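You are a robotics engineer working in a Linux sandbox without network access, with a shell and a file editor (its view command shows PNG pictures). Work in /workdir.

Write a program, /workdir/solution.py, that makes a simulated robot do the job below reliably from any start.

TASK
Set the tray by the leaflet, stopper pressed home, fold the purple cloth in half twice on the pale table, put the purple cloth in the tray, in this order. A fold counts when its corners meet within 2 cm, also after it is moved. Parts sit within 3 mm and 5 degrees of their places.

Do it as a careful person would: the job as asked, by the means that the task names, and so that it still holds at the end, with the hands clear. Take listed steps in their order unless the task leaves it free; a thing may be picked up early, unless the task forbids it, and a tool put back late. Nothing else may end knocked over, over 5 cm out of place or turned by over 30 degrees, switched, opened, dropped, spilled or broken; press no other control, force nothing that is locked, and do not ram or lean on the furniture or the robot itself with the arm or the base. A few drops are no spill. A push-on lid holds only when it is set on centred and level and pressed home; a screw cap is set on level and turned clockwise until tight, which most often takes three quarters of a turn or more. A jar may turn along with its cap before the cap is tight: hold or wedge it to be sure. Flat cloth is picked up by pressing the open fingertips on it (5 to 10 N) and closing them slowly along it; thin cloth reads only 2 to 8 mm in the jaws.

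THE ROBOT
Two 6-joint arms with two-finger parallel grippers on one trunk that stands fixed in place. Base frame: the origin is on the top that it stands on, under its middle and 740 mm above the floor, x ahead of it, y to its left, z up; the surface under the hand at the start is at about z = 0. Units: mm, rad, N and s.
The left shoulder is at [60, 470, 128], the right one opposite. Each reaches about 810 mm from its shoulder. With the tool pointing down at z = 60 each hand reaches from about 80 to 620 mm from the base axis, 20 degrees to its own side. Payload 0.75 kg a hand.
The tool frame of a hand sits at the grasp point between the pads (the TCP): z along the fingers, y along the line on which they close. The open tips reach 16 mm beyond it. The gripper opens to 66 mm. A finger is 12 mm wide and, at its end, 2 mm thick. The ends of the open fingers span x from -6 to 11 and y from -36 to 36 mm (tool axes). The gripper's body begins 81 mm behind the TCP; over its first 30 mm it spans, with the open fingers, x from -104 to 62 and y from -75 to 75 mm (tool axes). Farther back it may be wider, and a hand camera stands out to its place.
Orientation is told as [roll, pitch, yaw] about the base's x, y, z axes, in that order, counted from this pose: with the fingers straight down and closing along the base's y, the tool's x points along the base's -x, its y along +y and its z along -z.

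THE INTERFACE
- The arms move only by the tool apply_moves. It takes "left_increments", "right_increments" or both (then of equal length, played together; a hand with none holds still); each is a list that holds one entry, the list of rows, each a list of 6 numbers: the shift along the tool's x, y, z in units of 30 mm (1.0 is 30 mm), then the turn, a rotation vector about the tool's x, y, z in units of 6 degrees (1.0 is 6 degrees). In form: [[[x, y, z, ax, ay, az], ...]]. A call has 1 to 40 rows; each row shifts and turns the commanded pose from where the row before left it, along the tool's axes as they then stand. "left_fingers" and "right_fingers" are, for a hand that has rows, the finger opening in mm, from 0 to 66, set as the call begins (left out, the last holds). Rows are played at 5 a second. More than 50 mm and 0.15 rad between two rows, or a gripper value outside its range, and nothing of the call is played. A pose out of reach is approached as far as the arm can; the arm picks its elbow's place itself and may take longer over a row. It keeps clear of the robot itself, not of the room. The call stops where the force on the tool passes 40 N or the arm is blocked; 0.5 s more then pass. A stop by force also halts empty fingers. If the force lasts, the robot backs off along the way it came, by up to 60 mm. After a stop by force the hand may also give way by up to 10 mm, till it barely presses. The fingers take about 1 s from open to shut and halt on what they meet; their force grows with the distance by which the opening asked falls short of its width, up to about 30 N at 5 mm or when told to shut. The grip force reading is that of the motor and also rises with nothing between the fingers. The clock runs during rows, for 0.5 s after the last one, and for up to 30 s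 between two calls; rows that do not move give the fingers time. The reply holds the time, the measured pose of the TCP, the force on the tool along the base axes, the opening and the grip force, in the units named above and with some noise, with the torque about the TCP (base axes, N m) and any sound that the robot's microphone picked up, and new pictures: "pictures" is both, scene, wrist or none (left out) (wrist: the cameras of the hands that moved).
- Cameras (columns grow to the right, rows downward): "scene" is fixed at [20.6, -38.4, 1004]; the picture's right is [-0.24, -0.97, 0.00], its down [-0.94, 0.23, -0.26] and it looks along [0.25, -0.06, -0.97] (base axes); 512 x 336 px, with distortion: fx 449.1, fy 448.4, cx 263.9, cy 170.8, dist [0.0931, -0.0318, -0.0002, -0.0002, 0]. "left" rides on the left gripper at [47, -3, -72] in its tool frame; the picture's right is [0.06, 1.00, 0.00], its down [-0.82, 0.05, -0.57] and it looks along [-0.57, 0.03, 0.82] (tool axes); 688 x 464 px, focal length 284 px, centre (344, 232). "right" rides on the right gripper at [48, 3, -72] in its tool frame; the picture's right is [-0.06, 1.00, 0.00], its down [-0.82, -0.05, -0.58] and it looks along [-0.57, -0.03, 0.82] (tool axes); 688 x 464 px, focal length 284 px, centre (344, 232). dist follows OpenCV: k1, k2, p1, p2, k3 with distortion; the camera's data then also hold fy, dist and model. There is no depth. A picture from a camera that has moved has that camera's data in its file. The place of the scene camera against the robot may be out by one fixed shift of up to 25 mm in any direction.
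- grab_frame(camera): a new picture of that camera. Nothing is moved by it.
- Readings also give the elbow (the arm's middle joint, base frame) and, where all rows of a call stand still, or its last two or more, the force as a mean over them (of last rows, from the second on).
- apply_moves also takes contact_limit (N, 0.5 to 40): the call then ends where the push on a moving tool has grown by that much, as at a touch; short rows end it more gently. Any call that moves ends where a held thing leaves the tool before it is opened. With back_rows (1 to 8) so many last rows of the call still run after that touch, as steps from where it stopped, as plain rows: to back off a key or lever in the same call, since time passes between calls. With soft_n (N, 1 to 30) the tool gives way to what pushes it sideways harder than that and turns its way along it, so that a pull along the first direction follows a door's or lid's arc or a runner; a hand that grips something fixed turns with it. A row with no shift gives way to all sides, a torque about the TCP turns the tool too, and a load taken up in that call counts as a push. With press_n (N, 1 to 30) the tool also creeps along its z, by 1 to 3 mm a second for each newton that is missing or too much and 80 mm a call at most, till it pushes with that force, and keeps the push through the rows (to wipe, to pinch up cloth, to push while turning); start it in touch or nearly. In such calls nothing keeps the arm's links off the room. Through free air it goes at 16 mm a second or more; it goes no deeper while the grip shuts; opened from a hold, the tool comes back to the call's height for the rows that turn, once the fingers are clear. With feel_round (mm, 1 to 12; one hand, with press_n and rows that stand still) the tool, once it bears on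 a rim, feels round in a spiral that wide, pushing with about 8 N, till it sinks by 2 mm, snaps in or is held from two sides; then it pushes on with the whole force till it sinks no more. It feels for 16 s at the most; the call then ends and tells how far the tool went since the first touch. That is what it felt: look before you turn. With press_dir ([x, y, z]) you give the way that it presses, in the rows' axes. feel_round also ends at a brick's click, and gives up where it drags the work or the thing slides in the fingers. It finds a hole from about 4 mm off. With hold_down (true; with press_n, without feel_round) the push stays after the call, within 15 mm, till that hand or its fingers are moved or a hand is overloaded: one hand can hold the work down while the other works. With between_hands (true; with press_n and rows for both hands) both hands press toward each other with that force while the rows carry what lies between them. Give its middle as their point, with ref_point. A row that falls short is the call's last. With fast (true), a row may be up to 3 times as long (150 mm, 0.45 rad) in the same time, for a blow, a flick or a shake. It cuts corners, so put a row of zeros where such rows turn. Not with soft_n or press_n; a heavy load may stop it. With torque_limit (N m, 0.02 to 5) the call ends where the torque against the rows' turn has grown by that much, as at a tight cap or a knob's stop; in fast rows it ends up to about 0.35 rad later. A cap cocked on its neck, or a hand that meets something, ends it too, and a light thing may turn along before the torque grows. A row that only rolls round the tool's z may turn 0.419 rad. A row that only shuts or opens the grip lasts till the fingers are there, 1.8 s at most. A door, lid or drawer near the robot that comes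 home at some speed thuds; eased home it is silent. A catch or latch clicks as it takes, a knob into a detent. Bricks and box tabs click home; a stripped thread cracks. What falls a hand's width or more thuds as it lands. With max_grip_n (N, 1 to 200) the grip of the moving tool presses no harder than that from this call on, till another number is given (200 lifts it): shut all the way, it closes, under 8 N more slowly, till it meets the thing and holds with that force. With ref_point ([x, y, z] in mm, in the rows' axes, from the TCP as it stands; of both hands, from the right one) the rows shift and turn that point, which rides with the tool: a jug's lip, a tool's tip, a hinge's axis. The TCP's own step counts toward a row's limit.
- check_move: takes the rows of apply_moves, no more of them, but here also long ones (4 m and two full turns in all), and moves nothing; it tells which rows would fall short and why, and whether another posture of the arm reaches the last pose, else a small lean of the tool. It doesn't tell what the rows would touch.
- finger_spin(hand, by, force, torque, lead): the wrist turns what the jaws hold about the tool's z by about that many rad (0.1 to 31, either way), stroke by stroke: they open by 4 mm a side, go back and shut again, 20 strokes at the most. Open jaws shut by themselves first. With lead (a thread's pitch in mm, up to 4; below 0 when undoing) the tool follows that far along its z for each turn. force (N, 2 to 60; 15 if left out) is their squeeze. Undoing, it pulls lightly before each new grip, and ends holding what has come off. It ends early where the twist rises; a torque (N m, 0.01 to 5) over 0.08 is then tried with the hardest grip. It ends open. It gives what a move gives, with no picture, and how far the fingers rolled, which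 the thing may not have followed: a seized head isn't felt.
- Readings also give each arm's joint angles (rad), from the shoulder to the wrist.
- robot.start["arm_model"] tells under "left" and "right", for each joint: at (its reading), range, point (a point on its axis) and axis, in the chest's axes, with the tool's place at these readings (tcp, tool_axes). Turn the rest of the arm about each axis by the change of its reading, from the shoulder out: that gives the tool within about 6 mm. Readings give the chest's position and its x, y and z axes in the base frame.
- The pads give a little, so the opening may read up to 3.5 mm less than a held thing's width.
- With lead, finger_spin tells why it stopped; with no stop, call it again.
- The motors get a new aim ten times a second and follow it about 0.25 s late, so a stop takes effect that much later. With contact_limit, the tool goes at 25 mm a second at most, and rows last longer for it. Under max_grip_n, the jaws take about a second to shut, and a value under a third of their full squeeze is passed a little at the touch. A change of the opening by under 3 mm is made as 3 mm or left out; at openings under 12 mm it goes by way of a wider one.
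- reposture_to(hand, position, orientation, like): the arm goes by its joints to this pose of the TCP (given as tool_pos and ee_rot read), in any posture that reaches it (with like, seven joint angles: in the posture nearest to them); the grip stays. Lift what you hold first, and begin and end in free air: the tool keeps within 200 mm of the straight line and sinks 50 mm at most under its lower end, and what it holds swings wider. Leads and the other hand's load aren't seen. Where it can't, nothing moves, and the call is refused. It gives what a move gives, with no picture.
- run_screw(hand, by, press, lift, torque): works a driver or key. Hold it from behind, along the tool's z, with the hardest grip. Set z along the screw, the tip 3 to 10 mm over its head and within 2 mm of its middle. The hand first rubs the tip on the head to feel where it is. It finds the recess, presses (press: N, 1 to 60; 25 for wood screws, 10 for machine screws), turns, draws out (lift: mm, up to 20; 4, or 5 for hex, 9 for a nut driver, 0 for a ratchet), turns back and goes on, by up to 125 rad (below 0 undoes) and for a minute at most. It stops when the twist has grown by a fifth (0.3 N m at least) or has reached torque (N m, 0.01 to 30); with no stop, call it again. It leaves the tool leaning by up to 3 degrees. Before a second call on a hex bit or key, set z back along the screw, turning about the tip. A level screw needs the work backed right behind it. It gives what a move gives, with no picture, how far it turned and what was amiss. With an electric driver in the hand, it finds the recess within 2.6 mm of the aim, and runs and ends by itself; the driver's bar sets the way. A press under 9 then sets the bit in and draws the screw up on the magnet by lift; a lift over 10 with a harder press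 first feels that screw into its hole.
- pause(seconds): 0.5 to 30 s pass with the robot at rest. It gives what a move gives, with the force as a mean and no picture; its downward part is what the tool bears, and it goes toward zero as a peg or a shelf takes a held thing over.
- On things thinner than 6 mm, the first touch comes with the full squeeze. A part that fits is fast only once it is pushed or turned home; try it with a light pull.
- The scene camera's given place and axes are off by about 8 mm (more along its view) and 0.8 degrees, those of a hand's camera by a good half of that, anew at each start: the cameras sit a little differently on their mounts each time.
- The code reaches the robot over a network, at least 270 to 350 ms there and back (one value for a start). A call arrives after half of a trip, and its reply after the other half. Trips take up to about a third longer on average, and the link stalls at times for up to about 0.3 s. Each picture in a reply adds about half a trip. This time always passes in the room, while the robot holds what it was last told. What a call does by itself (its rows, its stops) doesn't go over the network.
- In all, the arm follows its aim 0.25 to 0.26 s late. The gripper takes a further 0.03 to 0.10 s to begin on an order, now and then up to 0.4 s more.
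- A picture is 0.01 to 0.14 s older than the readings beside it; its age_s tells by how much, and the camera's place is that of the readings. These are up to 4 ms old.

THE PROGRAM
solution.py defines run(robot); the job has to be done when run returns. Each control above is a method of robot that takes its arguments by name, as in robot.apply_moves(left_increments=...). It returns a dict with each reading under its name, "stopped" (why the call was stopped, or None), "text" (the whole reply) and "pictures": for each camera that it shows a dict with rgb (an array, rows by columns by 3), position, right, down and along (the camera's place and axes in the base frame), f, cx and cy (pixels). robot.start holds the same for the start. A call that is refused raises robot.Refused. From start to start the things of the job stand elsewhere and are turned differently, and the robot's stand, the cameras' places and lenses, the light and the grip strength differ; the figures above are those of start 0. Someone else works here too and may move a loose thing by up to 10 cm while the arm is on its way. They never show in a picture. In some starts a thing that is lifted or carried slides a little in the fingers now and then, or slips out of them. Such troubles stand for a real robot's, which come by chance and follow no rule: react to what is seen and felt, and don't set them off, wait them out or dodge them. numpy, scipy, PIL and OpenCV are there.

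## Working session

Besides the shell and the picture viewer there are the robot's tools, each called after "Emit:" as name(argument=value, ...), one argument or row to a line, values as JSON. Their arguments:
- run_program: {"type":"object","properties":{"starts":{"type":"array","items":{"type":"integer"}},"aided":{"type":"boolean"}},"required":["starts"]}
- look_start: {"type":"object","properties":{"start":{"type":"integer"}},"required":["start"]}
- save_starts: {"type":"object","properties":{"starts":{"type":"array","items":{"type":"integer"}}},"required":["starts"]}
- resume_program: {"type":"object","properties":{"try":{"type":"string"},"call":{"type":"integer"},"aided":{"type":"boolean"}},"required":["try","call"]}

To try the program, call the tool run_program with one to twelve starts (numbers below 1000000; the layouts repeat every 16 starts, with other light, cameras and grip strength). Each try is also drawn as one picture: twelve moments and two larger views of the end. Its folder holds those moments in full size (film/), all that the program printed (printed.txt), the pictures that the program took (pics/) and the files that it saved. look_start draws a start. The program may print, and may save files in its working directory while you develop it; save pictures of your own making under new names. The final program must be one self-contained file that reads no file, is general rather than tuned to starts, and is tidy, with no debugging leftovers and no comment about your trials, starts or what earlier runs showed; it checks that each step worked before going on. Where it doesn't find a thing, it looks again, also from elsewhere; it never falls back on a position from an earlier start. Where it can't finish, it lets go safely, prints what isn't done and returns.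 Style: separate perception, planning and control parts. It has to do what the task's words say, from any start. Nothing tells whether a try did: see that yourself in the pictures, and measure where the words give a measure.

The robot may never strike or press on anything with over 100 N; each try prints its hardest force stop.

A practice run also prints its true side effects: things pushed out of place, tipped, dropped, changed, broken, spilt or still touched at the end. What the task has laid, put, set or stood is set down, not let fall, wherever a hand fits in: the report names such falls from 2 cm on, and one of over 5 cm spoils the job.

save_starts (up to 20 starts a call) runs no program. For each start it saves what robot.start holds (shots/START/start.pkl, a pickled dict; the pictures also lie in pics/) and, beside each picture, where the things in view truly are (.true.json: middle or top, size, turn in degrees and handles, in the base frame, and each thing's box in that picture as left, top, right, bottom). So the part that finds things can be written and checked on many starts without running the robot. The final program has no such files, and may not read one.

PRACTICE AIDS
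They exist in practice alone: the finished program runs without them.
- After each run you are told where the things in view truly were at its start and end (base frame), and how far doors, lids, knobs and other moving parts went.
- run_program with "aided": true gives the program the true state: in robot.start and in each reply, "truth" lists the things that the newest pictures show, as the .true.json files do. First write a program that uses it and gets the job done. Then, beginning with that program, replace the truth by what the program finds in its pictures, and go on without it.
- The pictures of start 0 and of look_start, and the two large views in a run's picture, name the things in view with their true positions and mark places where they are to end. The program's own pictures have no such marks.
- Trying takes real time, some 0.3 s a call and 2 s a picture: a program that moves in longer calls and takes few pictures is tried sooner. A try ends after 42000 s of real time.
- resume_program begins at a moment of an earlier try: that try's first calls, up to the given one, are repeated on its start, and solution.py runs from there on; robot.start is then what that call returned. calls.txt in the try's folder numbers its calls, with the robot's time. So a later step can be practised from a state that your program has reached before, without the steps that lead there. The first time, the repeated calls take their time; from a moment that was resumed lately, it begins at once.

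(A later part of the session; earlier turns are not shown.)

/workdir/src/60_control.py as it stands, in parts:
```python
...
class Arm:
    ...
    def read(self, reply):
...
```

```bash
cd /workdir && cat dev/sumr.py dev/tb.py dev/lib.py dev/dc2.py; python3 dev/sumr.py 056 'SPREAD|line|pair |SETB|opened|sheet' | cut -c1-150 | head -150
```

```text
import sys,glob,re
# usage: sumr.py run [pattern] [full]  -> compact log of cloth steps
run=sys.argv[1]; pat=sys.argv[2] if len(sys.argv)>2 else r'TRAY SET|SPREAD|SETBACK|sheet|scooped|END|stop\]'
for d in sorted(glob.glob(f'/workdir/runs/{run}*'),key=lambda d:int(d.split('start')[-1])):
    print('==',d.split('/')[-1],open(d+'/printed.txt').read().strip()[:200].replace('Not done: folding the cloth and putting it in the tray','ND'))
    for l in open(d+'/log.txt'):
        if re.search(pat,l): print(' ',(l if len(sys.argv)>3 else re.sub(r' cloth \(.*','',l)).strip()[:190])
import sys,glob,cv2,numpy as np,re
# usage: tb.py run starts cols scale regex : T pictures cropped round the cloth
run,starts,cols,sc,pat=sys.argv[1],sys.argv[2].split(','),int(sys.argv[3]),float(sys.argv[4]),sys.argv[5]; H=int(sys.argv[6]) if len(sys.argv)>6 else 170
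ims=[]
for s in starts:
    for f in sorted(glob.glob(f'runs/{run}_start{s}/d*.png'),key=lambda f:int(f.split('/')[-1][1:].split('_')[0])):
        if not re.search(pat,f.split('/')[-1]): continue
        im=cv2.imread(f); m=np.argwhere((im[20:,30:]==(0,255,255)).all(-1))+(20,30); c=((m.max(0)+m.min(0))//2) if len(m) else (260,375)
        im=np.pad(im,((H,H),(H,H),(0,0)))[c[0]:c[0]+2*H,c[1]:c[1]+2*H]
        im=cv2.resize(im,None,fx=sc,fy=sc,interpolation=cv2.INTER_AREA); cv2.putText(im,f"{s} {f.split('/')[-1][1:-4]}",(2,im.shape[0]-4),0,.4,(0,255,0),1); ims.append(im)
ims+=[0*ims[0]]*(-len(ims)%cols)
cv2.imwrite('v/a.png',np.vstack([np.hstack(ims[i:i+cols]) for i in range(0,len(ims),cols)]))
import glob, pickle, sys
exec("".join(open(f).read() for f in sorted(glob.glob('/workdir/src/[0-8]*.py'))))
def load_views(run):
    out = []
    for d in pickle.load(open(f'/workdir/runs/{run}/views.pkl', 'rb')):
        v = View(d['hand'], cv2.imread(f"/workdir/runs/{run}/{d['name']}.png")[:, :, ::-1].copy(), d['f'], d['centre'], Pose(*d['camera']), Pose(*d['tool']), d['q'], d['opening'], d.get('cast', (0., 0.)))
        v.name, v.truth, v.clock = d['name'], d['truth'], d['clock']; out.append(v)
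    return out
def circle3(c, r, z, n=40): return np.array([[c[0] + r * np.cos(a), c[1] + r * np.sin(a), z] for a in np.linspace(0, 6.283, n)])
def rect3(t, z, key='centre'):
    a = np.radians(t['yaw']); u, w = along(a) * t['size'][0] / 2, along(a + np.pi / 2) * t['size'][1] / 2; c = np.array(t[key][:2])
    return np.array([at(c + i * u + j * w, z) for i, j in ((1, 1), (1, -1), (-1, -1), (-1, 1), (1, 1))])
def draw(v, curves, S=2, gamma=0.8, colour=(0, 255, 0)):
    im = (255 * (cv2.resize(v.rgb[:, :, ::-1], None, fx=S, fy=S, interpolation=cv2.INTER_CUBIC) / 255.) ** gamma).astype(np.uint8)
    for c in curves:
        p = (v.project(c) + .5) * S - .5
        if len(p) == 1: cv2.circle(im, tuple(np.round(p[0]).astype(int)), 2, colour, -1)
        else: cv2.polylines(im, [np.round(p * 16).astype(np.int32)], False, colour, 1, cv2.LINE_AA, 4)
    return im
def recal(run):
    """views of a run, with poses from a fresh calibration on its survey"""
    st = pickle.load(open("/workdir/shots/0/start.pkl", "rb")); arms = {h: Arm(h, st) for h in HANDS}; vs = load_views(run); f = f"/workdir/runs/{run}/recal.pkl"
    if not os.path.exists(f):
        sv = [v for v in vs if "survey" in v.name]
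        cal = Calibration(sv, {h: a.chain for h, a in arms.items()}, {h: [v.tool.inverse() @ v.camera for v in sv if v.hand == h][0] for h in HANDS}); cal.solve()
        pickle.dump(({h: (cal.result(h)[0], cal.result(h)[1].p, cal.result(h)[1].R) for h in HANDS}, cal.points), open(f, "wb"))
    c, pts = pickle.load(open(f, "rb"))
    for v in vs: v.tool = arms[v.hand].chain.forward(v.q + c[v.hand][0]); v.camera = v.tool @ Pose(*c[v.hand][1:])
    return vs, pts
def crop(v, P, half=45, S=5, curves=(), gamma=0.8):
    im = np.pad(draw(v, curves, S, gamma), ((half * S,) * 2, (half * S,) * 2, (0, 0))); c = np.clip(v.project(P), 0, (687, 463)).astype(int) * S
    return im[c[1]:c[1] + 2 * half * S, c[0]:c[0] + 2 * half * S]
def sheet(ims, cols, name="v/a.png"):
    ims = list(ims) + [0 * ims[0]] * (-len(ims) % cols); cv2.imwrite("/workdir/" + name, np.vstack([np.hstack(ims[i:i + cols]) for i in range(0, len(ims), cols)]))
class Mock:
    """kinematic stand-in: follows rows exactly, shows the start pictures"""
    class Refused(Exception): pass
    def __init__(s, k=0):
        s.start = pickle.load(open(f"/workdir/shots/{k}/start.pkl", "rb")); s.arms = {h: Arm(h, s.start) for h in HANDS}; s.state = dict(s.start, text="", stopped=None)
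        s.cmd = {h: a.chain.forward(a.command) for h, a in s.arms.items()}; s.rows = 0
    def apply_moves(s, **kw):
        for h, a in s.arms.items():
            for r in kw.get(h + "_increments", [[]])[0]:
                r = np.array(r); assert np.linalg.norm(r[:3]) * 30 <= 50 and np.linalg.norm(r[3:]) * np.radians(6) <= .15
                s.cmd[h] = s.cmd[h] @ Pose(r[:3] * 30, turn(r[3:] * np.radians(6))); s.rows += 1
                q = a.chain.inverse(s.cmd[h]); sag, fr = a.lag(q); a.q = np.clip(a.q, q - sag - fr, q - sag + fr)
            p = a.chain.forward(a.q); s.state[h + "_tool_pos"] = p.p; s.state[h + "_ee_rot"] = Rotation.from_matrix(p.R @ TOOL_DOWN).as_euler("xyz")
            s.state[h + "_joint angles"] = np.insert(a.q, 2, 0); s.state[h + "_opening"] = max(2.0, kw.get(h + "_fingers", s.state[h + "_opening"]))
        return dict(s.state)
    def grab_frame(s, camera): return dict(s.state)
    def pause(s, seconds): return dict(s.state)
exec(open('/workdir/dev/dryc.py').read())
def job(cw):
    cw.spread(cw.wide_view())
    top = cw.overview(); s = top.opened
    for h, side in SIDE.items(): cw.stroke_out(h, Corner(s.point(-s.size[0] / 2, side * s.size[1] / 2), s.yaw - side * np.pi / 4), 15)
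    return cw.fold_and_stow(lambda: None)
each(job)
== 056_start33 ND (the cloth is not folded twice and in the tray).
  182 t=438 opened [284 -123] [150 276] -27.4 0.245 [41 79 102 109] 66.4 69.8 91.1
  182 t=438 SPREAD 0 right [245 -37] True 16
  195 t=490 line right 246
  225 t=568 line left 308
  240 t=611 line right 299
  254 t=654 line left 339
  267 t=692 pair 250
  284 t=738 opened [279 -6.8] [248 284] 0.43 0.618 [17.9 10.8 0.4 5.1] 9.77 6.5 2.27
  297 t=761 opened [250 25.1] [248 288] -0.859 0.771 [16.7 2.9 1.9 4.4] 4.66 1.91 1.72
  316 t=813 opened [297 -3.8] [220 290] 0.573 0.894 [1.2 1.5 17.4 -1.0] 2.17 3.06 3.31
  330 t=837 opened [268 -38] [218 292] -0.573 0.803 [1.4 8.2 11.9 0.3] 3.67 6.21 2.2
  349 t=890 opened [317 -6.5] [178 288] -0.716 0.785 [5.3 6.3 -4.4 4.0] 4.75 5.22 4.05
  349 t=890 SPREAD 1 left [238 141] True 11
  372 t=952 line left 310
  386 t=994 line right 376
  400 t=1034 pair 264
  417 t=1086 opened [310 -0.3] [201 290] -0.859 0.845 [4.9 7.6 1.7 2.3] 2.57 4.78 2.02
  436 t=1138 opened [316 -9.2] [184 290] -4 0.714 [-2.2 4.5 -1.8 10.5] 3.73 3.88 5.64
  436 t=1138 SPREAD 2 right [213 -148] True 12
  447 t=1179 line right 337
  461 t=1220 pair 231
  465 t=1243 line left 338
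  478 t=1277 pair 215
  482 t=1300 line right 355
  494 t=1339 line left 358
  509 t=1382 line right 347
  523 t=1424 line left 363
  537 t=1462 line right 367
  553 t=1503 line left 359
  564 t=1529 SETBACK no two corners of the cloth can be found
== 056_start36 ND (the cloth is not folded twice and in the tray).
  202 t=496 opened [288 -82] [118 318] 35.3 0.399 [0.5 40 117 127] 25.7 73.7 116
  202 t=496 SPREAD 0 right [299 -133] True 15
  212 t=540 line right 225
  226 t=577 line left 281
  239 t=619 line right 340
  277 t=712 pair 209
  281 t=734 line left 289
  295 t=776 line right 335
  318 t=831 pair 273
  333 t=876 opened [283 -31] [206 287] -10 0.568 [4.1 6.5 -0.6 2.2] 2.99 2.63 2.95
  352 t=929 opened [283 -52] [247 292] -0.286 0.918 [0.8 2.8 -0.8 3.3] 2.4 2.27 2.23
  369 t=978 sheet 1 [272 -82] [8.0 0.5] 5.43 0.917 [3.7 4.2 2.5 1.1] [3.2 2.1 2.6 2.0] TRUE pairs 3 4 max 298
  398 t=1055 sheet 2 [246 -43] [20.5 3.5] 1.28 0.517 [4.7 29.6 20.0 7.0] [8.1 19.6 16.6 2.6] TRUE pairs 26 43 max 78
  398 t=1055 opened [247 -80] [165 222] 0.3 0.467 [4.0 29.7 63 79] 6.82 39.2 74.3
  398 t=1055 SPREAD 1 left [329 25.0] True 12
  408 t=1093 line left 292
  422 t=1135 line right 383
  433 t=1171 pair 274
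  450 t=1218 opened [280 -48] [249 288] -0.716 0.912 [2.1 1.4 1.0 1.2] 3.51 2.34 1.52
  469 t=1276 opened [282 -51] [250 293] -1.15 0.914 [-0.4 2.3 1.2 4.2] 2.79 2.55 2.53
  489 t=1330 sheet 1 [269 -83] [9.0 2.0] 5.57 0.971 [4.0 2.8 2.1 2.3] [2.0 1.7 1.4 1.9] TRUE pairs 1 4 max 297
  518 t=1406 sheet 2 [244 -43] [14.0 5.5] -1 0.619 [8.2 22.2 14.9 5.6] [5.3 10.9 2.4 4.9] TRUE pairs 6 7 max 49
  518 t=1406 opened [244 0.5] [159 236] 0.416 0.502 [94 86 13.5 4.3] 88.5 54.1 3.26
  518 t=1406 SPREAD 2 right [313 -116] True 12
  530 t=1447 line right 184
  544 t=1490 line left 343
  557 t=1528 pair 273
  576 t=1578 opened [305 -54] [233 289] 2.56 0.824 [6.0 3.3 -0.4 2.8] 4.27 2.28 4.55
  597 t=1633 opened [282 -50] [249 292] 0.286 0.937 [0.9 2.9 15.9 -1.1] 2.36 2.21 2.2
  609 t=1655 opened [252 -82] [251 294] -0.143 0.938 [2.0 4.6 13.7 -0.5] 1.48 2.66 2.15
  610 t=1660 SETBACK the right hand cannot reach [ 174. -327.  106.]
== 056_start38 Not done: setting the tray and folding the cloth and putting it in the tray (the bowl is not in its place).
  167 t=465 SETBACK the bowl cannot be taken
  195 t=604 SETBACK the bowl cannot be taken
  223 t=740 SETBACK the bowl cannot be taken
  316 t=1139 SETBACK the bowl cannot be taken
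  344 t=1269 SETBACK the bowl cannot be taken
  439 t=1668 SETBACK the bowl cannot be taken
  467 t=1800 SETBACK the bowl cannot be taken
  562 t=2209 SETBACK the bowl cannot be taken
  590 t=2348 SETBACK the bowl cannot be taken
  649 t=2624 SETBACK the bowl cannot be taken
== 056_start39 
  205 t=493 opened [337 8.6] [149 290] 4.04 0.262 [139 142 53 77] 134 98.3 65.8
  205 t=493 SPREAD 0 right [261 4.7] True 14
  216 t=545 line right 314
  232 t=592 line left 287
  248 t=633 line right 318
  264 t=675 pair 234
  268 t=699 line left 352
  285 t=745 line right 269
  308 t=801 line left 262
  321 t=843 line right 338
  333 t=880 pair 236
  337 t=904 line left 352
  353 t=948 pair 223
  353 t=948 SETBACK no two corners of the cloth can be found
  372 t=1006 opened [307 -33] [132 270] 18.3 0.336 [52 44 104 108] 37.7 63.5 110
  372 t=1006 SPREAD 1 right [364 -44] True 12
  384 t=1055 line right 258
  399 t=1097 line left 250
  402 t=1104 SETBACK the right hand cannot pinch at [299. 130.]
  412 t=1139 opened [259 235] [145 292] -6.72 0.365 [81 22.0 17.0 20.2] 44.1 8.05 15
  412 t=1139 SPREAD 2 left [325 174] True 13
  422 t=1181 line left 245
  435 t=1224 line right 326
  450 t=1261 pair 261
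  469 t=1307 opened [291 24.2] [239 287] 2.71 0.779 [1.2 3.2 15.1 3.9] 3.88 4.52 2.12
  483 t=1330 opened [262 -6.0] [241 292] 1.86 0.873 [-2.4 5.6 13.0 5.4] 1.79 2.59 2.95
  504 t=1386 opened [283 26.6] [248 292] 1 0.925 [0.1 2.8 5.8 3.1] 1.87 3.23 2.39
  525 t=1447 opened [286 18.6] [238 292] 3.42 0.834 [1.4 1.3 7.3 3.9] 2.81 2.82 2.84
  545 t=1500 sheet 1 [275 52] [7.5 -3.0] -0.859 0.929 [1.7 2.1 6.3 4.6] [2.2 2.4 2.4 2.3] TRUE pairs 8 15 max 295
  574 t=1578 sheet 2 [252 24.9] [6.0 2.5] -2.99 0.955 [4.1 3.7 3.7 5.1] [2.0 3.2 2.3 2.1] TRUE pairs 10 11 max 20
  607 t=1655 sheet 2 [285 -287] [2.0 3.5] 11.9 0.955 [2.6 2.2 2.1 1.8] [2.4 2.2 2.6 2.1] TRUE pairs 6 7 max 18
== 056_start41 ND (the cloth is not folded twice and in the tray).
  160 t=403 SETBACK a move was cut short: out of reach
  307 t=763 opened [340 44] [135 261] 8.14 0.397 [66 2.5 92 87] 35.4 56.9 81.2
  307 t=763 SPREAD 0 right [352 -20.7] True 14
  321 t=812 line right 382
  337 t=855 pair 264
  356 t=905 opened [274 27.1] [240 288] -0.716 0.749 [2.4 -1.1 1.5 2.2] 2.43 3.18 2.24
  377 t=957 opened [280 24.2] [248 294] -0.286 0.915 [-0.4 0.5 1.2 4.8] 2.81 2.45 2.57
  399 t=1012 sheet 1 [270 56] [6.0 3.5] -3.85 0.964 [2.7 1.9 2.7 2.3] [2.2 1.6 1.7 2.6] TRUE pairs 2 4 max 300
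  430 t=1092 sheet 2 [248 19.0] [6.5 17.0] -5.14 0.738 [5.5 3.3 16.3 14.7] [1.7 2.9 9.5 6.4] TRUE pairs 8 11 max 45
  430 t=1092 opened [252 61] [152 246] -4.28 0.514 [87 82 16.6 13.9] 84.2 45.7 7.06
  430 t=1092 SPREAD 1 left [188 107] True 11
  451 t=1155 line left 300
  468 t=1200 line right 403
  485 t=1248 line left 369
  503 t=1291 line right 363
  520 t=1333 line left 362
  538 t=1376 line right 351
  555 t=1423 line left 370
  570 t=1464 line right 329
  582 t=1491 SETBACK no two corners of the cloth can be found
  594 t=1530 opened [244 -166] [92 302] 5.59 0.158 [-0.3 15.4 26.0 52] 10.4 21 24.2
  594 t=1530 SPREAD 2 right [196 -31] True 9
  607 t=1584 line right 276
  624 t=1632 line left 339
  639 t=1676 line right 348
  654 t=1718 pair 256
  673 t=1763 opened [320 -2.5] [217 289] 6.15 0.795 [0.0 17.4 -1.2 12.4] 3.08 3.22 4.64
  689 t=1789 opened [289 24.4] [220 292] 6.72 0.902 [1.0 15.4 2.8 3.7] 1.61 3.34 2.88
  711 t=1843 opened [286 22.5] [239 292] 1.15 0.733 [1.6 2.9 22.1 3.0] 1.99 11 3.86
  727 t=1869 opened [261 -9.7] [237 294] 0.43 0.805 [1.5 1.7 13.9 3.1] 1.68 4.14 2
  747 t=1924 opened [304 3.1] [241 294] 8.14 0.838 [0.3 10.0 0.8 6.3] 1.29 2.73 3.06
  760 t=1946 opened [270 32] [246 294] 8.71 0.885 [-0.4 8.2 1.1 7.3] 1.81 3.57 2.58
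  782 t=2004 opened [285 27.0] [247 292] 0.286 0.87 [6.4 -1.4 14.4 -0.3] 2.3 5.72 1.99
  796 t=2027 opened [258 -5.7] [248 294] 0 0.928 [5.4 0.0 9.8 -0.7] 1.5 3.25 2
== 056_start42 ND (the cloth is not folded twice and in the tray).
  193 t=521 opened [455 -122] [125 290] 16.4 0.31 [58 47 136 156] 44.1 92.2 146
  193 t=521 SPREAD 0 right [396 -144] True 12
  205 t=563 line right 158
  208 t=570 SETBACK the left hand cannot pinch at [ 281. -202.]
  218 t=603 opened [245 -234] [108 220] -21.6 0.361 [49 65 21.7 14.9] 53 45 17.4
  218 t=603 SETBACK the cloth lies where the fingers cannot take it
  229 t=644 opened [219 -302] [108 286] -21.2 0.366 [17.8 42 118 100] 27.6 81.7 111
  229 t=644 SETBACK the cloth lies where the fingers cannot take it
```

```bash
cd /workdir && python3 dev/tb.py 056 33,36,39,41,45 7 0.55 'Tpair' 200; python3 dev/sumr.py 056 'pair [0-9]' full | cut -c1-130
```

```text
== 056_start33 ND (the cloth is not folded twice and in the tray).
  267 t=692 pair 250 cloth (198 3 8) (416 185 9) (237 4 1) (393 -162 19) open 0.5 top 54
  400 t=1034 pair 264 cloth (353 72 5) (391 176 10) (237 -34 1) (416 -159 22) open 0.48 top 53
  461 t=1220 pair 231 cloth (368 122 46) (221 23 19) (407 -180 6) (298 1 2) open 0.5 top 57
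  478 t=1277 pair 215 cloth (367 116 30) (243 -32 13) (390 -172 10) (317 -31 2) open 0.43 top 58
== 056_start36 ND (the cloth is not folded twice and in the tray).
  277 t=712 pair 209 cloth (408 83 1) (414 -200 1) (210 4 1) (357 87 15) open 0.45 top 78
  318 t=831 pair 273 cloth (292 3 1) (429 -212 1) (189 -83 1) (380 129 2) open 0.52 top 62
  433 t=1171 pair 274 cloth (192 -66 8) (405 122 19) (241 -24 2) (419 -242 14) open 0.51 top 61
  557 t=1528 pair 273 cloth (197 -23 10) (384 116 1) (253 -91 1) (407 -183 17) open 0.51 top 55
== 056_start38 Not done: setting the tray and folding the cloth and putting it in the tray (the bowl is not in its place).
== 056_start39 
  264 t=675 pair 234 cloth (410 169 18) (293 -24 1) (421 -136 1) (239 27 7) open 0.42 top 58
  333 t=880 pair 236 cloth (382 200 1) (278 3 2) (416 -155 2) (257 68 3) open 0.47 top 64
  353 t=948 pair 223 cloth (361 209 8) (205 -32 4) (363 -114 22) (262 48 1) open 0.53 top 70
  450 t=1261 pair 261 cloth (209 14 27) (386 -141 1) (263 15 1) (416 155 14) open 0.53 top 58
== 056_start41 ND (the cloth is not folded twice and in the tray).
  337 t=855 pair 264 cloth (262 45 1) (431 -163 3) (208 18 1) (413 203 19) open 0.53 top 61
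  654 t=1718 pair 256 cloth (403 201 1) (228 11 11) (444 -135 18) (296 35 9) open 0.52 top 58
== 056_start42 ND (the cloth is not folded twice and in the tray).
== 056_start45 ND (the cloth is not folded twice and in the tray).
  245 t=625 pair 275 cloth (263 -5 1) (396 -173 13) (191 29 1) (426 185 9) open 0.52 top 57
== 056_start46 Not done: setting the tray and folding the cloth and putting it in the tray (the stopper is not in its place).
```

View /workdir/v/a.png

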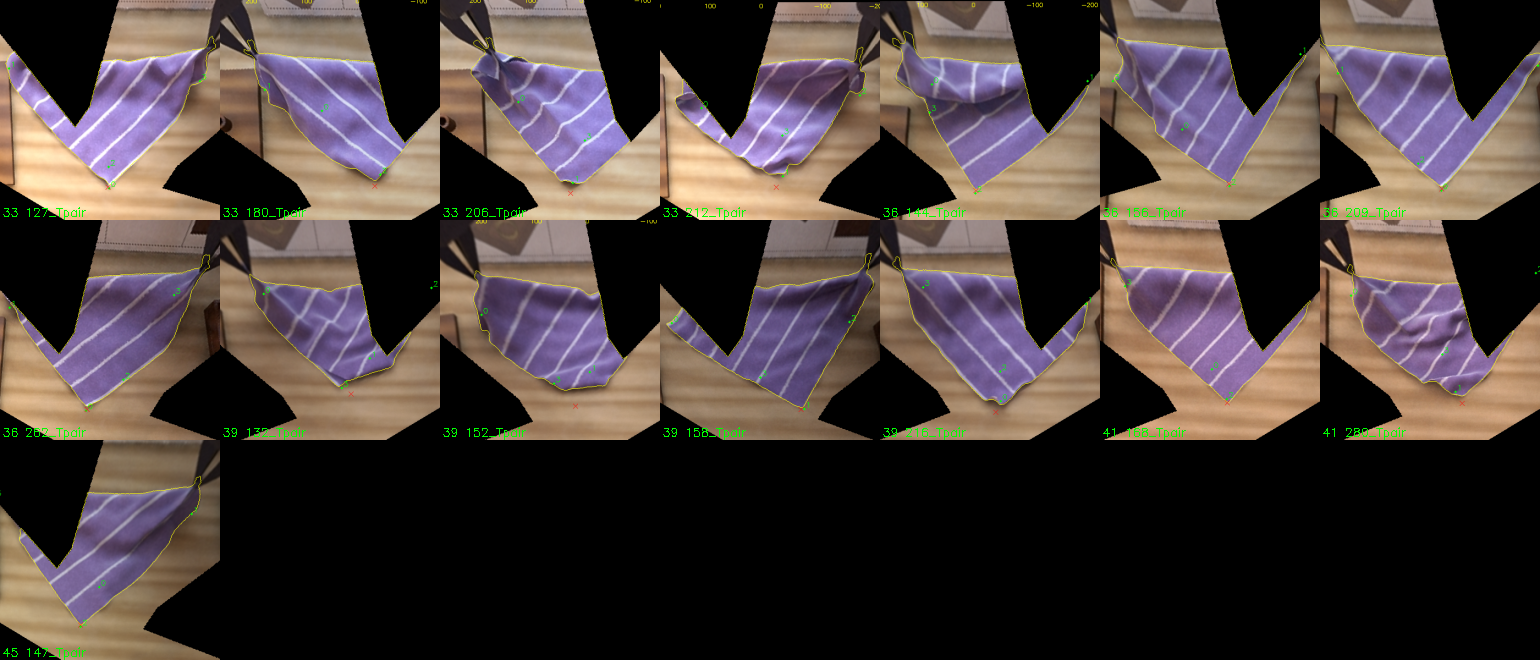

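```bash
cd /workdir
cat > dev/g6.py <<'E'
import sys,glob,cv2,numpy as np,re
# Tline pictures of long lines, labelled with the held corner
ims=[]
for d in sys.argv[1].split(','):
    r,s=d.split(':'); D=f'runs/{r}_start{s}'
    fs=sorted(glob.glob(D+'/d*Tline.png'),key=lambda f:int(f.split('/')[-1][1:].split('_')[0]))
    ls=[l for l in open(D+'/log.txt') if re.search(r' line (left|right)',l)]
    for f,l in zip(fs,ls):
        w=l.split(); hand,L=w[3],float(w[4]); c=np.array([[int(v) for v in m] for m in re.findall(r'\((-?\d+) (-?\d+) (-?\d+)\)',l)])
        if not (float(sys.argv[2])<L<float(sys.argv[3])): continue
        im=cv2.imread(f)[130:480]; im=im[:,:520] if hand=='left' else im[:,160:680]
        k=np.argmax(c[:,1]*(1 if hand=='left' else -1))
        im=cv2.resize(im,None,fx=.5,fy=.5,interpolation=cv2.INTER_AREA); cv2.putText(im,f"{s} {f.split('/')[-1][1:4]} {L:.0f} by{k}",(2,im.shape[0]-4),0,.45,(0,255,0),1); ims.append((k%2,im))
ims=[im for k,im in sorted(ims,key=lambda a:a[0])]; cols=6
ims+=[0*ims[0]]*(-len(ims)%cols)
cv2.imwrite('v/a.png',np.vstack([np.hstack(ims[i:i+cols]) for i in range(0,len(ims),cols)]))
E
python3 dev/g6.py 056:33,056:36,056:39,056:41,056:45 315 500
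```

```text
(no output)
```

View /workdir/v/a.png

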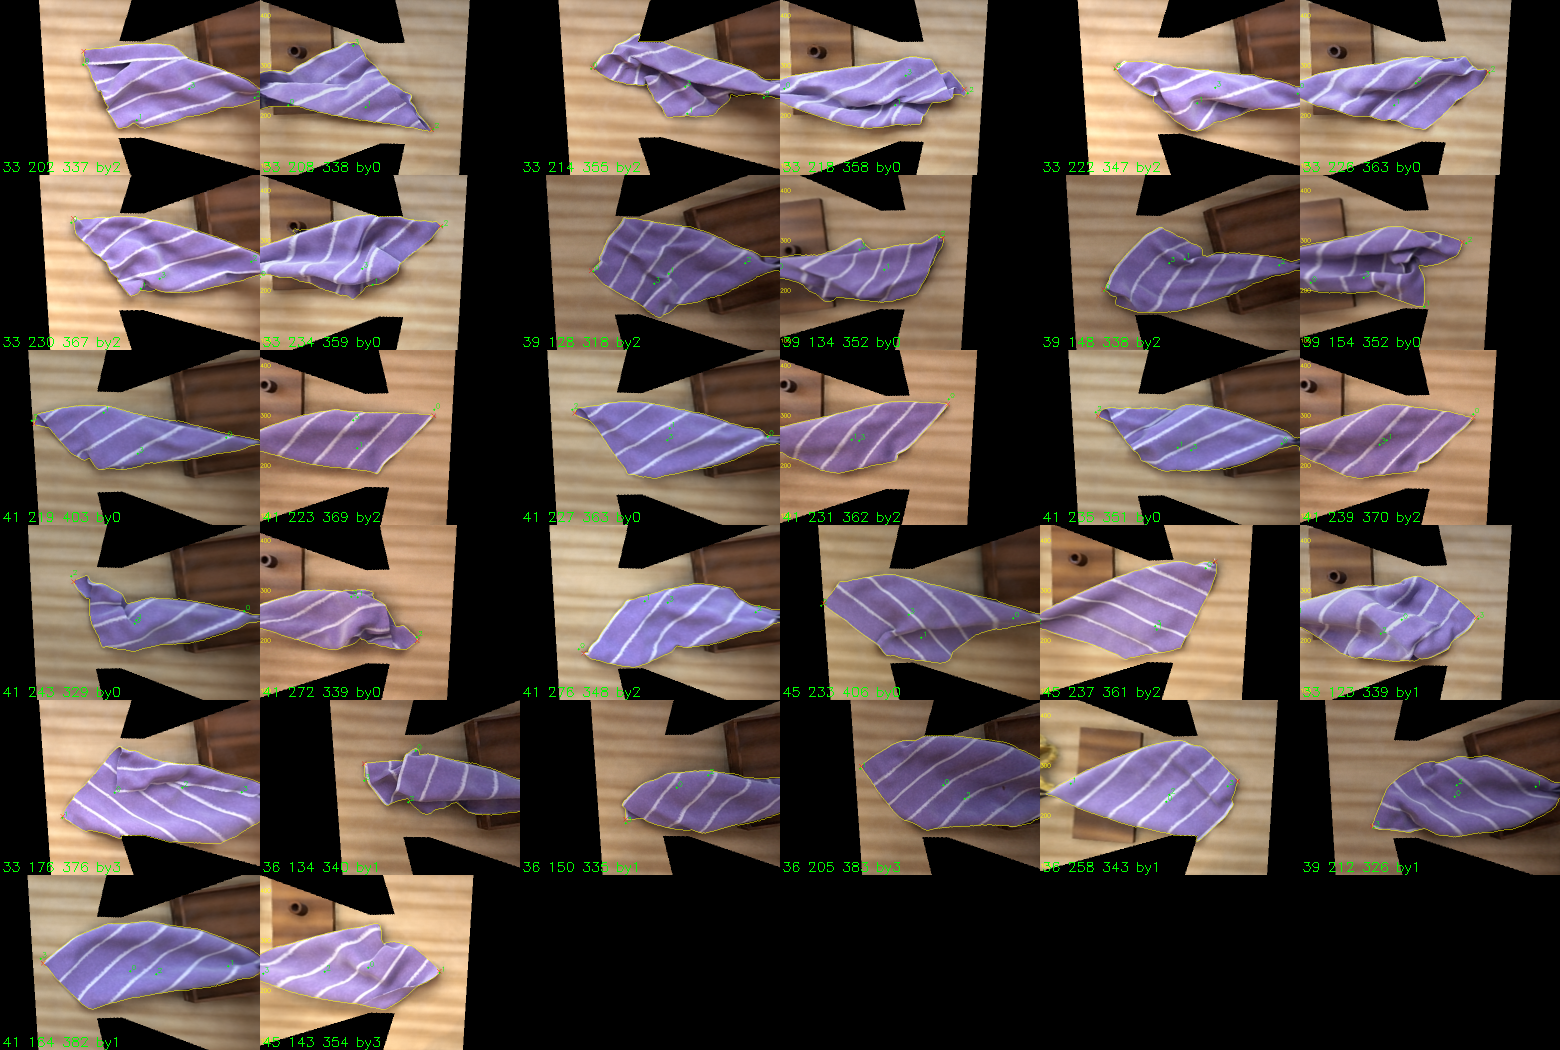

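```bash
cd /workdir && cat dev/g5.py; python3 dev/g5.py 2>&1 | cut -c1-170 | head -40; python3 dev/sumr.py 056_start45 'SPREAD|opened|sheet|scoop|step' | cut -c1-150 | head -30; cat dev/dryc.py
```

```text
exec(open('/workdir/dev/lib.py').read())
import re
def say(*a): pass
for d in sorted(glob.glob('/workdir/runs/056_*')+glob.glob('/workdir/runs/042_*')+glob.glob('/workdir/runs/048_*')):
    L=open(d+'/log.txt').read().split('\n'); idx=[i for i,l in enumerate(L) if re.search(r'sheet 1|folded 1',l)]
    if not idx: continue
    D=pickle.load(open(d+'/views.pkl','rb'))
    for i in idx:
        t=float(L[i].split()[1][2:]); es=[e for e in D if 'over' in e['name'] and e['clock']<t+.6][-4:]
        vs=[View(e['hand'],cv2.imread(f"{d}/{e['name']}.png")[:,:,::-1].copy(),e['f'],e['centre'],Pose(*e['camera']),Pose(*e['tool']),e['q'],e['opening']) for e in es]
        top=TopView(vs); w=top.weave(top.spots.mean(0),150)
        nxt=[re.sub(r'.*TRUE','',l) for l in L[i+1:i+45] if 'sheet 2' in l][:1]; c=np.array(es[-1]['truth']['purple cloth']['own_corners'])
        pin=[l.split()[-1] for l in L[i+1:i+12] if ' pinch ' in l]
        print(d[-11:],'stripes %.0f'%abs(np.degrees(w)),'yaw',re.search(r'\] \[.*?\] (\S+)',L[i]).group(1),'top',es[-1]['truth']['purple cloth']['top_z'],re.sub(r'.*TRUE','',L[i])[:12],'far',np.flatnonzero(c[:,0]>270),pin,'->',nxt)
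042_start34 stripes 3 yaw -3.57 top 15.0  pairs 13 40 far [2 3] ['2.9)'] -> [' pairs 2 33 max 66']
042_start35 stripes 3 yaw -2.85 top 13.0  pairs 2 2 m far [2 3] ['2.8)'] -> [' pairs 2 7 max 52']
042_start37 stripes 89 yaw -0.286 top 12.0  pairs 2 5 m far [1 2] ['2.6)'] -> [' pairs 29 32 max 89']
042_start40 stripes 89 yaw -0.573 top 11.0  pairs 4 6 m far [0 3] ['1.8)'] -> [' pairs 28 32 max 92']
042_start43 stripes 1 yaw 1.58 top 16.0  pairs 2 7 m far [2 3] ['2.8)'] -> [' pairs 5 5 max 22']
042_start44 stripes 1 yaw -0.716 top 15.0  pairs 3 8 m far [0 1] ['3.7)'] -> [' pairs 2 4 max 14']
042_start47 stripes 5 yaw 3.42 top 15.0  pairs 18 19 far [2 3] [] -> []
048_start41 stripes 1 yaw -1.43 top 15.0  pairs 20 31 far [2 3] ['(1.9)'] -> []
048_start41 stripes 76 yaw 3.12 top 29.0  pairs 6 136 far [0 3] [] -> []
048_start46 stripes 84 yaw 1 top 30.0  pairs 38 15 far [0 3] ['(2.2)'] -> []
048_start46 stripes 85 yaw 2.58 top 29.0  pairs 36 14 far [0 3] ['(2.2)'] -> []
048_start48 stripes 1 yaw -0.286 top 16.0  pairs 2 4 m far [0 1] ['(3.3)'] -> [' pairs 1 10 max 22']
048_start53 stripes 1 yaw 1.58 top 12.0  pairs 1 2 m far [0 1] ['(2.1)'] -> [' pairs 4 12 max 23']
048_start53 stripes 2 yaw 2.44 top 19.0  pairs 4 8 m far [2 3] ['(2.4)'] -> [' pairs 7 8 max 54']
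056_start36 stripes 84 yaw 5.43 top 11.0  pairs 3 4 m far [1 2] ['(2.6)'] -> [' pairs 26 43 max 78']
056_start36 stripes 84 yaw 5.57 top 11.0  pairs 1 4 m far [0 3] ['(2.6)'] -> [' pairs 6 7 max 49']
056_start39 stripes 0 yaw -0.859 top 13.0  pairs 8 15  far [2 3] ['(3.1)'] -> [' pairs 10 11 max 20']
056_start41 stripes 86 yaw -3.85 top 11.0  pairs 2 4 m far [0 3] ['(3.5)'] -> [' pairs 8 11 max 45']
056_start45 stripes 1 yaw -0.573 top 13.0  pairs 2 7 m far [2 3] ['(3)'] -> [' pairs 4 6 max 14']
== 056_start45 ND (the cloth is not folded twice and in the tray).
  177 t=433 opened [328 22.8] [119 244] 40.3 0.473 [70 86 16.4 3.8] 81.4 49.8 7.9
  177 t=433 SPREAD 0 left [342 99] True 15
  222 t=542 opened [358 44] [134 257] 18.9 0.549 [104 111 12.2 18.1] 109 72.6 3.25
  222 t=542 SPREAD 1 left [424 82] True 12
  263 t=677 opened [278 -7.2] [234 287] 4.57 0.742 [-0.6 5.4 -0.0 4.0] 2.21 3.94 3.26
  282 t=730 opened [282 11.8] [239 293] -2.71 0.731 [6.5 2.2 2.0 1.0] 2.56 3.19 2.77
  300 t=778 sheet 1 [275 18.4] [4.5 -2.5] -0.573 0.85 [-1.1 2.1 4.4 3.9] [2.3 3.8 3.5 1.8] TRUE pairs 2 7 max 297
  327 t=851 sheet 2 [257 -5.3] [4.5 1.5] 1.86 0.963 [2.6 4.1 3.2 5.7] [1.8 1.8 2.0 2.4] TRUE pairs 4 6 max 14
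  340 t=887 step 30.2 2.44 1.09 [8.0 11.8 -0.2]
  341 t=888 step 24.2 1.21 0.899 [8.3 11.5 0.5]
  342 t=890 step 18.5 -0.978 1.21 [8.4 11.2 1.1]
  343 t=891 step 14.2 0.851 0.289 [8.2 8.3 12.2]
  347 t=896 scooped 1.8 TRUE pairs 8 9 max 35
  352 t=908 sheet 2 [245 -8.2] [6.5 2.5] 3.57 0.782 [8.8 3.2 3.0 6.5] [3.2 3.1 5.8 6.7] TRUE pairs 8 9 max 35
  366 t=946 step 27 3.07 1 [5.7 4.8 10.9]
  367 t=948 step 22.5 -1.6 1.5 [5.0 7.2 -1.4]
  368 t=949 step 18.5 0.426 0.503 [0.8 0.5 4.2]
  369 t=951 step 14 0.146 1.86 [4.7 6.8 -0.9]
  373 t=956 scooped 2.5 TRUE pairs 8 8 max 41
  386 t=988 sheet 2 [340 -403] [3.0 3.5] 5 0.641 [1.7 3.3 9.9 2.0] [1.7 11.3 9.4 11.5] TRUE pairs 2 9 max 50
  396 t=1021 opened [342 -447] [160 234] 6 0.467 [1.6 8.9 -0.0 -0.0] 2.48 7.48 0
  396 t=1021 SPREAD 2 right [270 -336] True 8
import sys; __name__ = "x"
exec(open('/workdir/dev/dry.py').read())
def show_top(*a, **k): pass
def scene(*a): pass
_TV = TopView
def fake_top(poly):
    t = _TV.__new__(_TV); m = np.zeros(_TV.SIZE, np.uint8); cv2.fillPoly(m, [(np.array(poly) - _TV.CORNER)[:, ::-1].astype(np.int32)], 1)
    t.cloth = m > 0; t.bare = ~t.cloth; t.depth = ndimage.distance_transform_edt(t.cloth) - ndimage.distance_transform_edt(t.bare); t.outline = max(cv2.findContours(m, 0, 1)[0], key=len)[:, 0, ::-1] + _TV.CORNER; return t
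POLY = [None]; RNG = np.random.default_rng(1)
def TopView(views, level=0, d=0): return fake_top(POLY[0])
DEV["clock"] = 0
def wrapm(name, after=None, before=None):
    f = getattr(ClothWork, name)
    def g(s, *a, **k):
        before and before(s, *a, **k); r = f(s, *a, **k); after and after(s, *a, **k); return r
    setattr(ClothWork, name, g)
def box(c, u, v, yaw=0.0): s = Slab((0, 0, 0), np.array(c, float), yaw); return [s.point(a * u, b * v) for a, b in QUADRANTS]
def a1(s, paths, *a, **k):
    h = list(paths)[0]; y = s.centre[1]
    if len(paths) == 1 and abs(paths[h][-1][2] - 50) < 1: p = s.arms[h].tips[:2]; d = SIDE[h]; POLY[0] = p + np.array([(0, 0), (70, -285 * d), (0, -355 * d), (-70, -285 * d)])
    if len(paths) == 2 and abs(paths[h][-1][2] - 20) < 1: e = paths[h][-1][0]; POLY[0] = [(e, y + 215), (e - 215, y), (e, y - 215)]
_TV.weave = lambda s, *a: np.pi / 4 + RNG.uniform(-.05, .05)
def a3(s, folds, width):
    d = plan_drape(s.room, folds); u = unit(d.end - d.start); n = (120, 73, 73)[folds]
    POLY[0] = box(d.end + ((60, 60, 36)[folds] - n) * u, *((120, 145), (145, 73), (73, 73))[folds], RNG.uniform(-.08, .08))
def a4(s, *a): b = s.room.compartment; POLY[0] = box(b.centre, 73, 73, b.yaw)
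def a5(s, *a): s.arms["right"].opening = 3.8
wrapm("carry", a1); wrapm("drape", a3); wrapm("stow", a4); wrapm("scoop", a5)
def hands_gap(crew):
    a, b = (crew.arms[h].pose.apply(hand_points(crew.arms[h].opening)) for h in HANDS); return cKDTree(a).query(b)[0].min()
def watch(crew):
    send = crew.rig._send; worst = [999, 999]
    def f(rows, fingers=None, **o):
        n = len(next(iter(rows.values())))
        for k in range(n):
            r = send({h: v[k:k + 1] for h, v in rows.items()}, fingers, **o)
            if k % 2 == 0 or k == n - 1:
                c = culprit(crew); g = hands_gap(crew), c[0]
                for i in (0, 1):
                    if g[i] < worst[i]: worst[i] = round(g[i]); worst.append((i, [q.name for q in traceback.extract_stack() if q.name not in ("g", "f", "move", "each", "<module>", "job", "fold_and_stow")] + [c[1:]]))
        return r
    crew.rig._send = f; return worst
def ready(k):
    crew, T = fake_crew(k); w = TrayWork.__new__(TrayWork); w.room = crew.room
    for s in SEATS: crew.room.parts[s] = w.home(s)
    POLY[0] = np.array(T["purple cloth"]["corners"])[:, :2]; crew.park(*HANDS); crew.room.cloth = None; return crew
def each(job):
  for k in eval(sys.argv[1]):
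    try:
        crew = ready(k); worst = watch(crew); cw = ClothWork(crew); r = job(cw)
        print(k, "ok", r, cw.centre, crew.rig.robot.rows, worst[:2], [[w[1] for w in worst[2:] if w[0] == i][-1] for i in (0, 1) if worst[i] < (22, 8)[i]])
    except Exception as e: print(k, "EXC", repr(e), [f.name + ":" + str(f.lineno) for f in traceback.extract_tb(e.__traceback__) if f.name != "g"][2:])
def culprit(crew):
    r = crew.room; out = []
    for h, a in crew.arms.items():
        P = a.pose.apply(hand_points(a.opening))
        d = dict(table=a.pose.apply(HAND_BODY)[:, 2].min() - 8, pole=(np.hypot(P[:, 0], P[:, 1]) - np.where(P[:, 2] < 110, 48, 28)).min(), leaf=r.leaflet.distance(P).min(), tray=np.maximum(r.tray.distance(P), -r.compartment.aside(P)).min(), parts=min(p.distance(P).min() for p in r.parts.values()), board=r.board.distance(P).min() if r.board else 999, shirt=r.shirt.distance(P).min() if r.shirt else 999)
        k = min(d, key=d.get); out.append((d[k], h, k, a.tips.round()))
    return min(out, key=lambda o: o[0])
```

```bash
cd /workdir && sed -n 1,110p src/40_planning.py
```

```text
# =============================================================================
# Planning: free space, routes, grasps and placements
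# =============================================================================

SIDE = {"left": 1, "right": -1}
OTHER = {"left": "right", "right": "left"}


def box_points(xs, ys, zs, step=25.0):
    return lattice(*[np.linspace(a, b, int(np.ceil((b - a) / step)) + 1) for a, b in (xs, ys, zs)])


HAND_BODY = np.concatenate([box_points((-30, 30), (-75, 75), (-108, -81), 30),
                            box_points((-104, -30), (-23, 23), (-160, -100), 30),
                            box_points((35, 64), (-22, 22), (-110, -68), 30),
                            box_points((-35, 35), (-35, 35), (-230, -120), 70)])
FINGER = np.array([(x, y, z) for z, xs, thick in ((16, (-3, 9), 2), (6, (-4, 12), 8),
                                                  (-6, (-7, 15), 14), (-19, (-13, 16), 21),
                                                  (-32, (-19, 18), 29), (-55, (-30, 30), 29))
                   for x in xs for y in (0, thick)], float)


def finger_points(opening):
    finger = FINGER + (0, opening / 2, 0)
    return np.concatenate([finger, finger * (1, -1, 1)])


def hand_points(opening):
    return np.concatenate([finger_points(opening), HAND_BODY])


def tips_at(point, axes):
    """The tool pose that puts the finger tips at a point."""
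    return Pose(np.asarray(point, float) - axes @ TIPS, axes)


def backed_off(pose, by):
    return pose.shifted(-by * pose.R[:, 2])


@dataclass
class Room:
    """What is known to be on the table."""
    leaflet: Leaflet
    tray: Slab = None
    board: Slab = None
    shirt: Heap = None
    cloth: Heap = None
    parts: dict = field(default_factory=dict)

    def clearance(self, points, but=(), board=True):
        """The distance of points from everything that a hand must not push, except the table."""
        pole = np.hypot(points[..., 0], points[..., 1]) - np.where(points[..., 2] < 110, 48, 28)
        things = [self.leaflet, self.tray, board and self.board, self.shirt]
        things += [part for shape, part in self.parts.items() if shape not in but]
        return np.min([pole] + [thing.distance(points) for thing in things if thing], axis=0)

    @property
    def compartment(self):
        """The tray's large compartment, which is for the cloth."""
        return Slab((198, 198, TRAY_FLOOR), self.tray.point(-45, 0), self.tray.yaw)

    def may_hold(self, points):
        """Whether a part can be at these points."""
        return ((self.leaflet.distance(points) > 5) & (np.hypot(*points.T[:2]) > 58)
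                & (self.shirt.distance(points) > -1))

    def level(self, xy):
        """The height of the surface that a part at xy rests on."""
        return max(BOARD_TOP * (self.board.aside(xy) < 0), TRAY_FLOOR * (self.tray.aside(xy) < 0))

    def free_spots(self, xs, ys, but=(), cloth=True):
        """Places on the table with their distance from the nearest thing."""
        spots = lattice(np.arange(*xs, 20.0), np.arange(*ys, 20.0))
        room = self.clearance(at_level(spots, 8), but)
        if cloth and self.cloth:
            room = np.minimum(room, self.cloth.distance(at_level(spots, 8)))
        return spots, room


def pose_merit(room, arm, pose, opening, but, approach=60):
    """Rates a hand's pose and the straight way into it: 0 is ideal, None is not possible."""
    margin = min(arm.margin(pose), arm.margin(backed_off(pose, approach)))
    if margin < 0.09:
        return None
    fingers, body = pose.apply(finger_points(opening)), pose.apply(HAND_BODY)
    gap = min(room.clearance(fingers, but).min() + 4, fingers[:, 2].min() + 6,
              room.clearance(body, but).min() - 4, body[:, 2].min() - 4)
    if gap < 7:
        return None
    lean, twist = angle_between(pose.R[:, 2], -UP), abs(wrap(pose.yaw - arm.bearing(pose.p)))
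    return min(gap - 22, 0) / 15 + 3 * min(margin - 0.25, 0) - lean - lean ** 2 / 2 - 0.08 * twist


@dataclass
class Grasp:
    pose: Pose
    width: float
    merit: float
    in_cloth: bool

    @property
    def opening(self):
        return min(self.width + 20, FULL_OPEN)


def holds_on(part):
    """Where a part may be held: height on its axis, reach of the tips beyond that, and a penalty.

    A stopper that stands free on its plug tips over unless the pads cover all of its cap.
```

```bash
cd /workdir && python3 - <<'E'
import glob,re
for d in sorted(glob.glob('runs/056_*')):
    L=open(d+'/log.txt').read().split('\n')
    for i,l in enumerate(L):
        if re.search(r'hung [01]',l):
            c=[tuple(int(v) for v in m) for m in re.findall(r'\((-?\d+) (-?\d+) (-?\d+)\)',l)]
            low=sorted(range(4),key=lambda k:c[k][2])[:2 if 'hung 0' in l else 4]
            nx=[m for m in L[i:i+12] if 'opened' in m or 'sheet 1' in m][0]
            print(d[-2:],' '.join(l.split()[:7]),[(k,)+c[k] for k in sorted(low)],'->',re.search(r'\] (\[.*?\]) \S+ \S+ (\[.*?\])',nx).groups())
E
python3 dev/tb.py 056 33,39,45 7 0.6 'Tover' 170
```

```text
33 276 t=719 hung 0 [84 130 288] [(1, 87, 139, 67), (2, 75, -129, 37)] -> ('[248 284]', '[17.9 10.8 0.4 5.1]')
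33 308 t=793 hung 0 [84 133 289] [(0, 101, 140, 56), (3, 100, -136, 56)] -> ('[220 290]', '[1.2 1.5 17.4 -1.0]')
33 341 t=870 hung 0 [88 130 288] [(1, 83, 140, 96), (2, 96, -149, 95)] -> ('[178 288]', '[5.3 6.3 -4.4 4.0]')
33 409 t=1062 hung 0 [83 125 282] [(0, 106, 128, 68), (3, 107, -146, 83)] -> ('[201 290]', '[4.9 7.6 1.7 2.3]')
33 428 t=1118 hung 0 [83 129 288] [(1, 94, 128, 86), (2, 100, -153, 99)] -> ('[184 290]', '[-2.2 4.5 -1.8 10.5]')
36 325 t=856 hung 0 [84 80 280] [(0, 89, 105, 98), (1, 75, -163, 53)] -> ('[206 287]', '[4.1 6.5 -0.6 2.2]')
36 344 t=909 hung 0 [83 84 287] [(2, 75, -193, 48), (3, 72, 94, 53)] -> ('[247 292]', '[0.8 2.8 -0.8 3.3]')
36 361 t=959 hung 1 [140 51 172] [(0, 125, 68, 40), (1, 415, 67, 39), (2, 419, 50, 36), (3, 128, 35, 42)] -> ('[8.0 0.5]', '[3.7 4.2 2.5 1.1]')
36 442 t=1199 hung 0 [84 80 279] [(2, 41, 81, 48), (3, 83, -202, 52)] -> ('[249 288]', '[2.1 1.4 1.0 1.2]')
36 461 t=1252 hung 0 [82 84 288] [(0, 88, -192, 46), (1, 86, 95, 53)] -> ('[250 293]', '[-0.4 2.3 1.2 4.2]')
36 481 t=1310 hung 1 [142 49 172] [(0, 418, 56, 40), (1, 127, 58, 43), (2, 124, 58, 42), (3, 417, 72, 44)] -> ('[9.0 2.0]', '[4.0 2.8 2.1 2.3]')
36 568 t=1558 hung 0 [82 83 287] [(1, 51, 85, 73), (2, 67, -184, 59)] -> ('[233 289]', '[6.0 3.3 -0.4 2.8]')
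36 589 t=1613 hung 0 [85 87 288] [(0, 77, 103, 57), (3, 93, -173, 67)] -> ('[249 292]', '[0.9 2.9 15.9 -1.1]')
39 461 t=1287 hung 0 [84 162 280] [(1, 74, -116, 84), (2, 73, 150, 52)] -> ('[239 287]', '[1.2 3.2 15.1 3.9]')
39 496 t=1366 hung 0 [85 168 287] [(0, 80, -117, 56), (3, 98, 168, 50)] -> ('[248 292]', '[0.1 2.8 5.8 3.1]')
39 517 t=1422 hung 0 [84 164 285] [(1, 86, -122, 78), (2, 95, 156, 50)] -> ('[238 292]', '[1.4 1.3 7.3 3.9]')
39 537 t=1480 hung 1 [409 -72 167] [(0, 124, -80, 42), (1, 131, -79, 46), (2, 417, -100, 42), (3, 409, -107, 43)] -> ('[7.5 -3.0]', '[1.7 2.1 6.3 4.6]')
41 348 t=885 hung 0 [84 158 279] [(0, 54, 157, 43), (1, 73, -127, 58)] -> ('[240 288]', '[2.4 -1.1 1.5 2.2]')
41 369 t=937 hung 0 [84 161 284] [(2, 81, -126, 51), (3, 103, 165, 45)] -> ('[248 294]', '[-0.4 0.5 1.2 4.8]')
41 391 t=993 hung 1 [411 -78 177] [(0, 436, -90, 52), (1, 142, -83, 38), (2, 138, -69, 38), (3, 433, -74, 48)] -> ('[6.0 3.5]', '[2.7 1.9 2.7 2.3]')
41 665 t=1743 hung 0 [88 158 276] [(2, 85, -122, 67), (3, 71, 154, 83)] -> ('[217 289]', '[0.0 17.4 -1.2 12.4]')
41 703 t=1822 hung 0 [84 161 286] [(0, 98, 160, 49), (1, 91, -104, 73)] -> ('[239 292]', '[1.6 2.9 22.1 3.0]')
41 739 t=1904 hung 0 [86 162 284] [(2, 86, -139, 69), (3, 66, 143, 56)] -> ('[241 294]', '[0.3 10.0 0.8 6.3]')
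41 774 t=1983 hung 0 [83 163 285] [(0, 93, 172, 47), (1, 90, -105, 58)] -> ('[247 292]', '[6.4 -1.4 14.4 -0.3]')
45 255 t=654 hung 0 [85 136 286] [(0, 63, -142, 55), (3, 67, 141, 51)] -> ('[234 287]', '[-0.6 5.4 -0.0 4.0]')
45 274 t=710 hung 0 [84 133 285] [(1, 86, -139, 49), (2, 103, 151, 54)] -> ('[239 293]', '[6.5 2.2 2.0 1.0]')
45 292 t=758 hung 1 [410 -98 176] [(0, 135, -124, 36), (1, 136, -94, 33), (2, 431, -103, 47), (3, 427, -107, 48)] -> ('[4.5 -2.5]', '[-1.1 2.1 4.4 3.9]')
```

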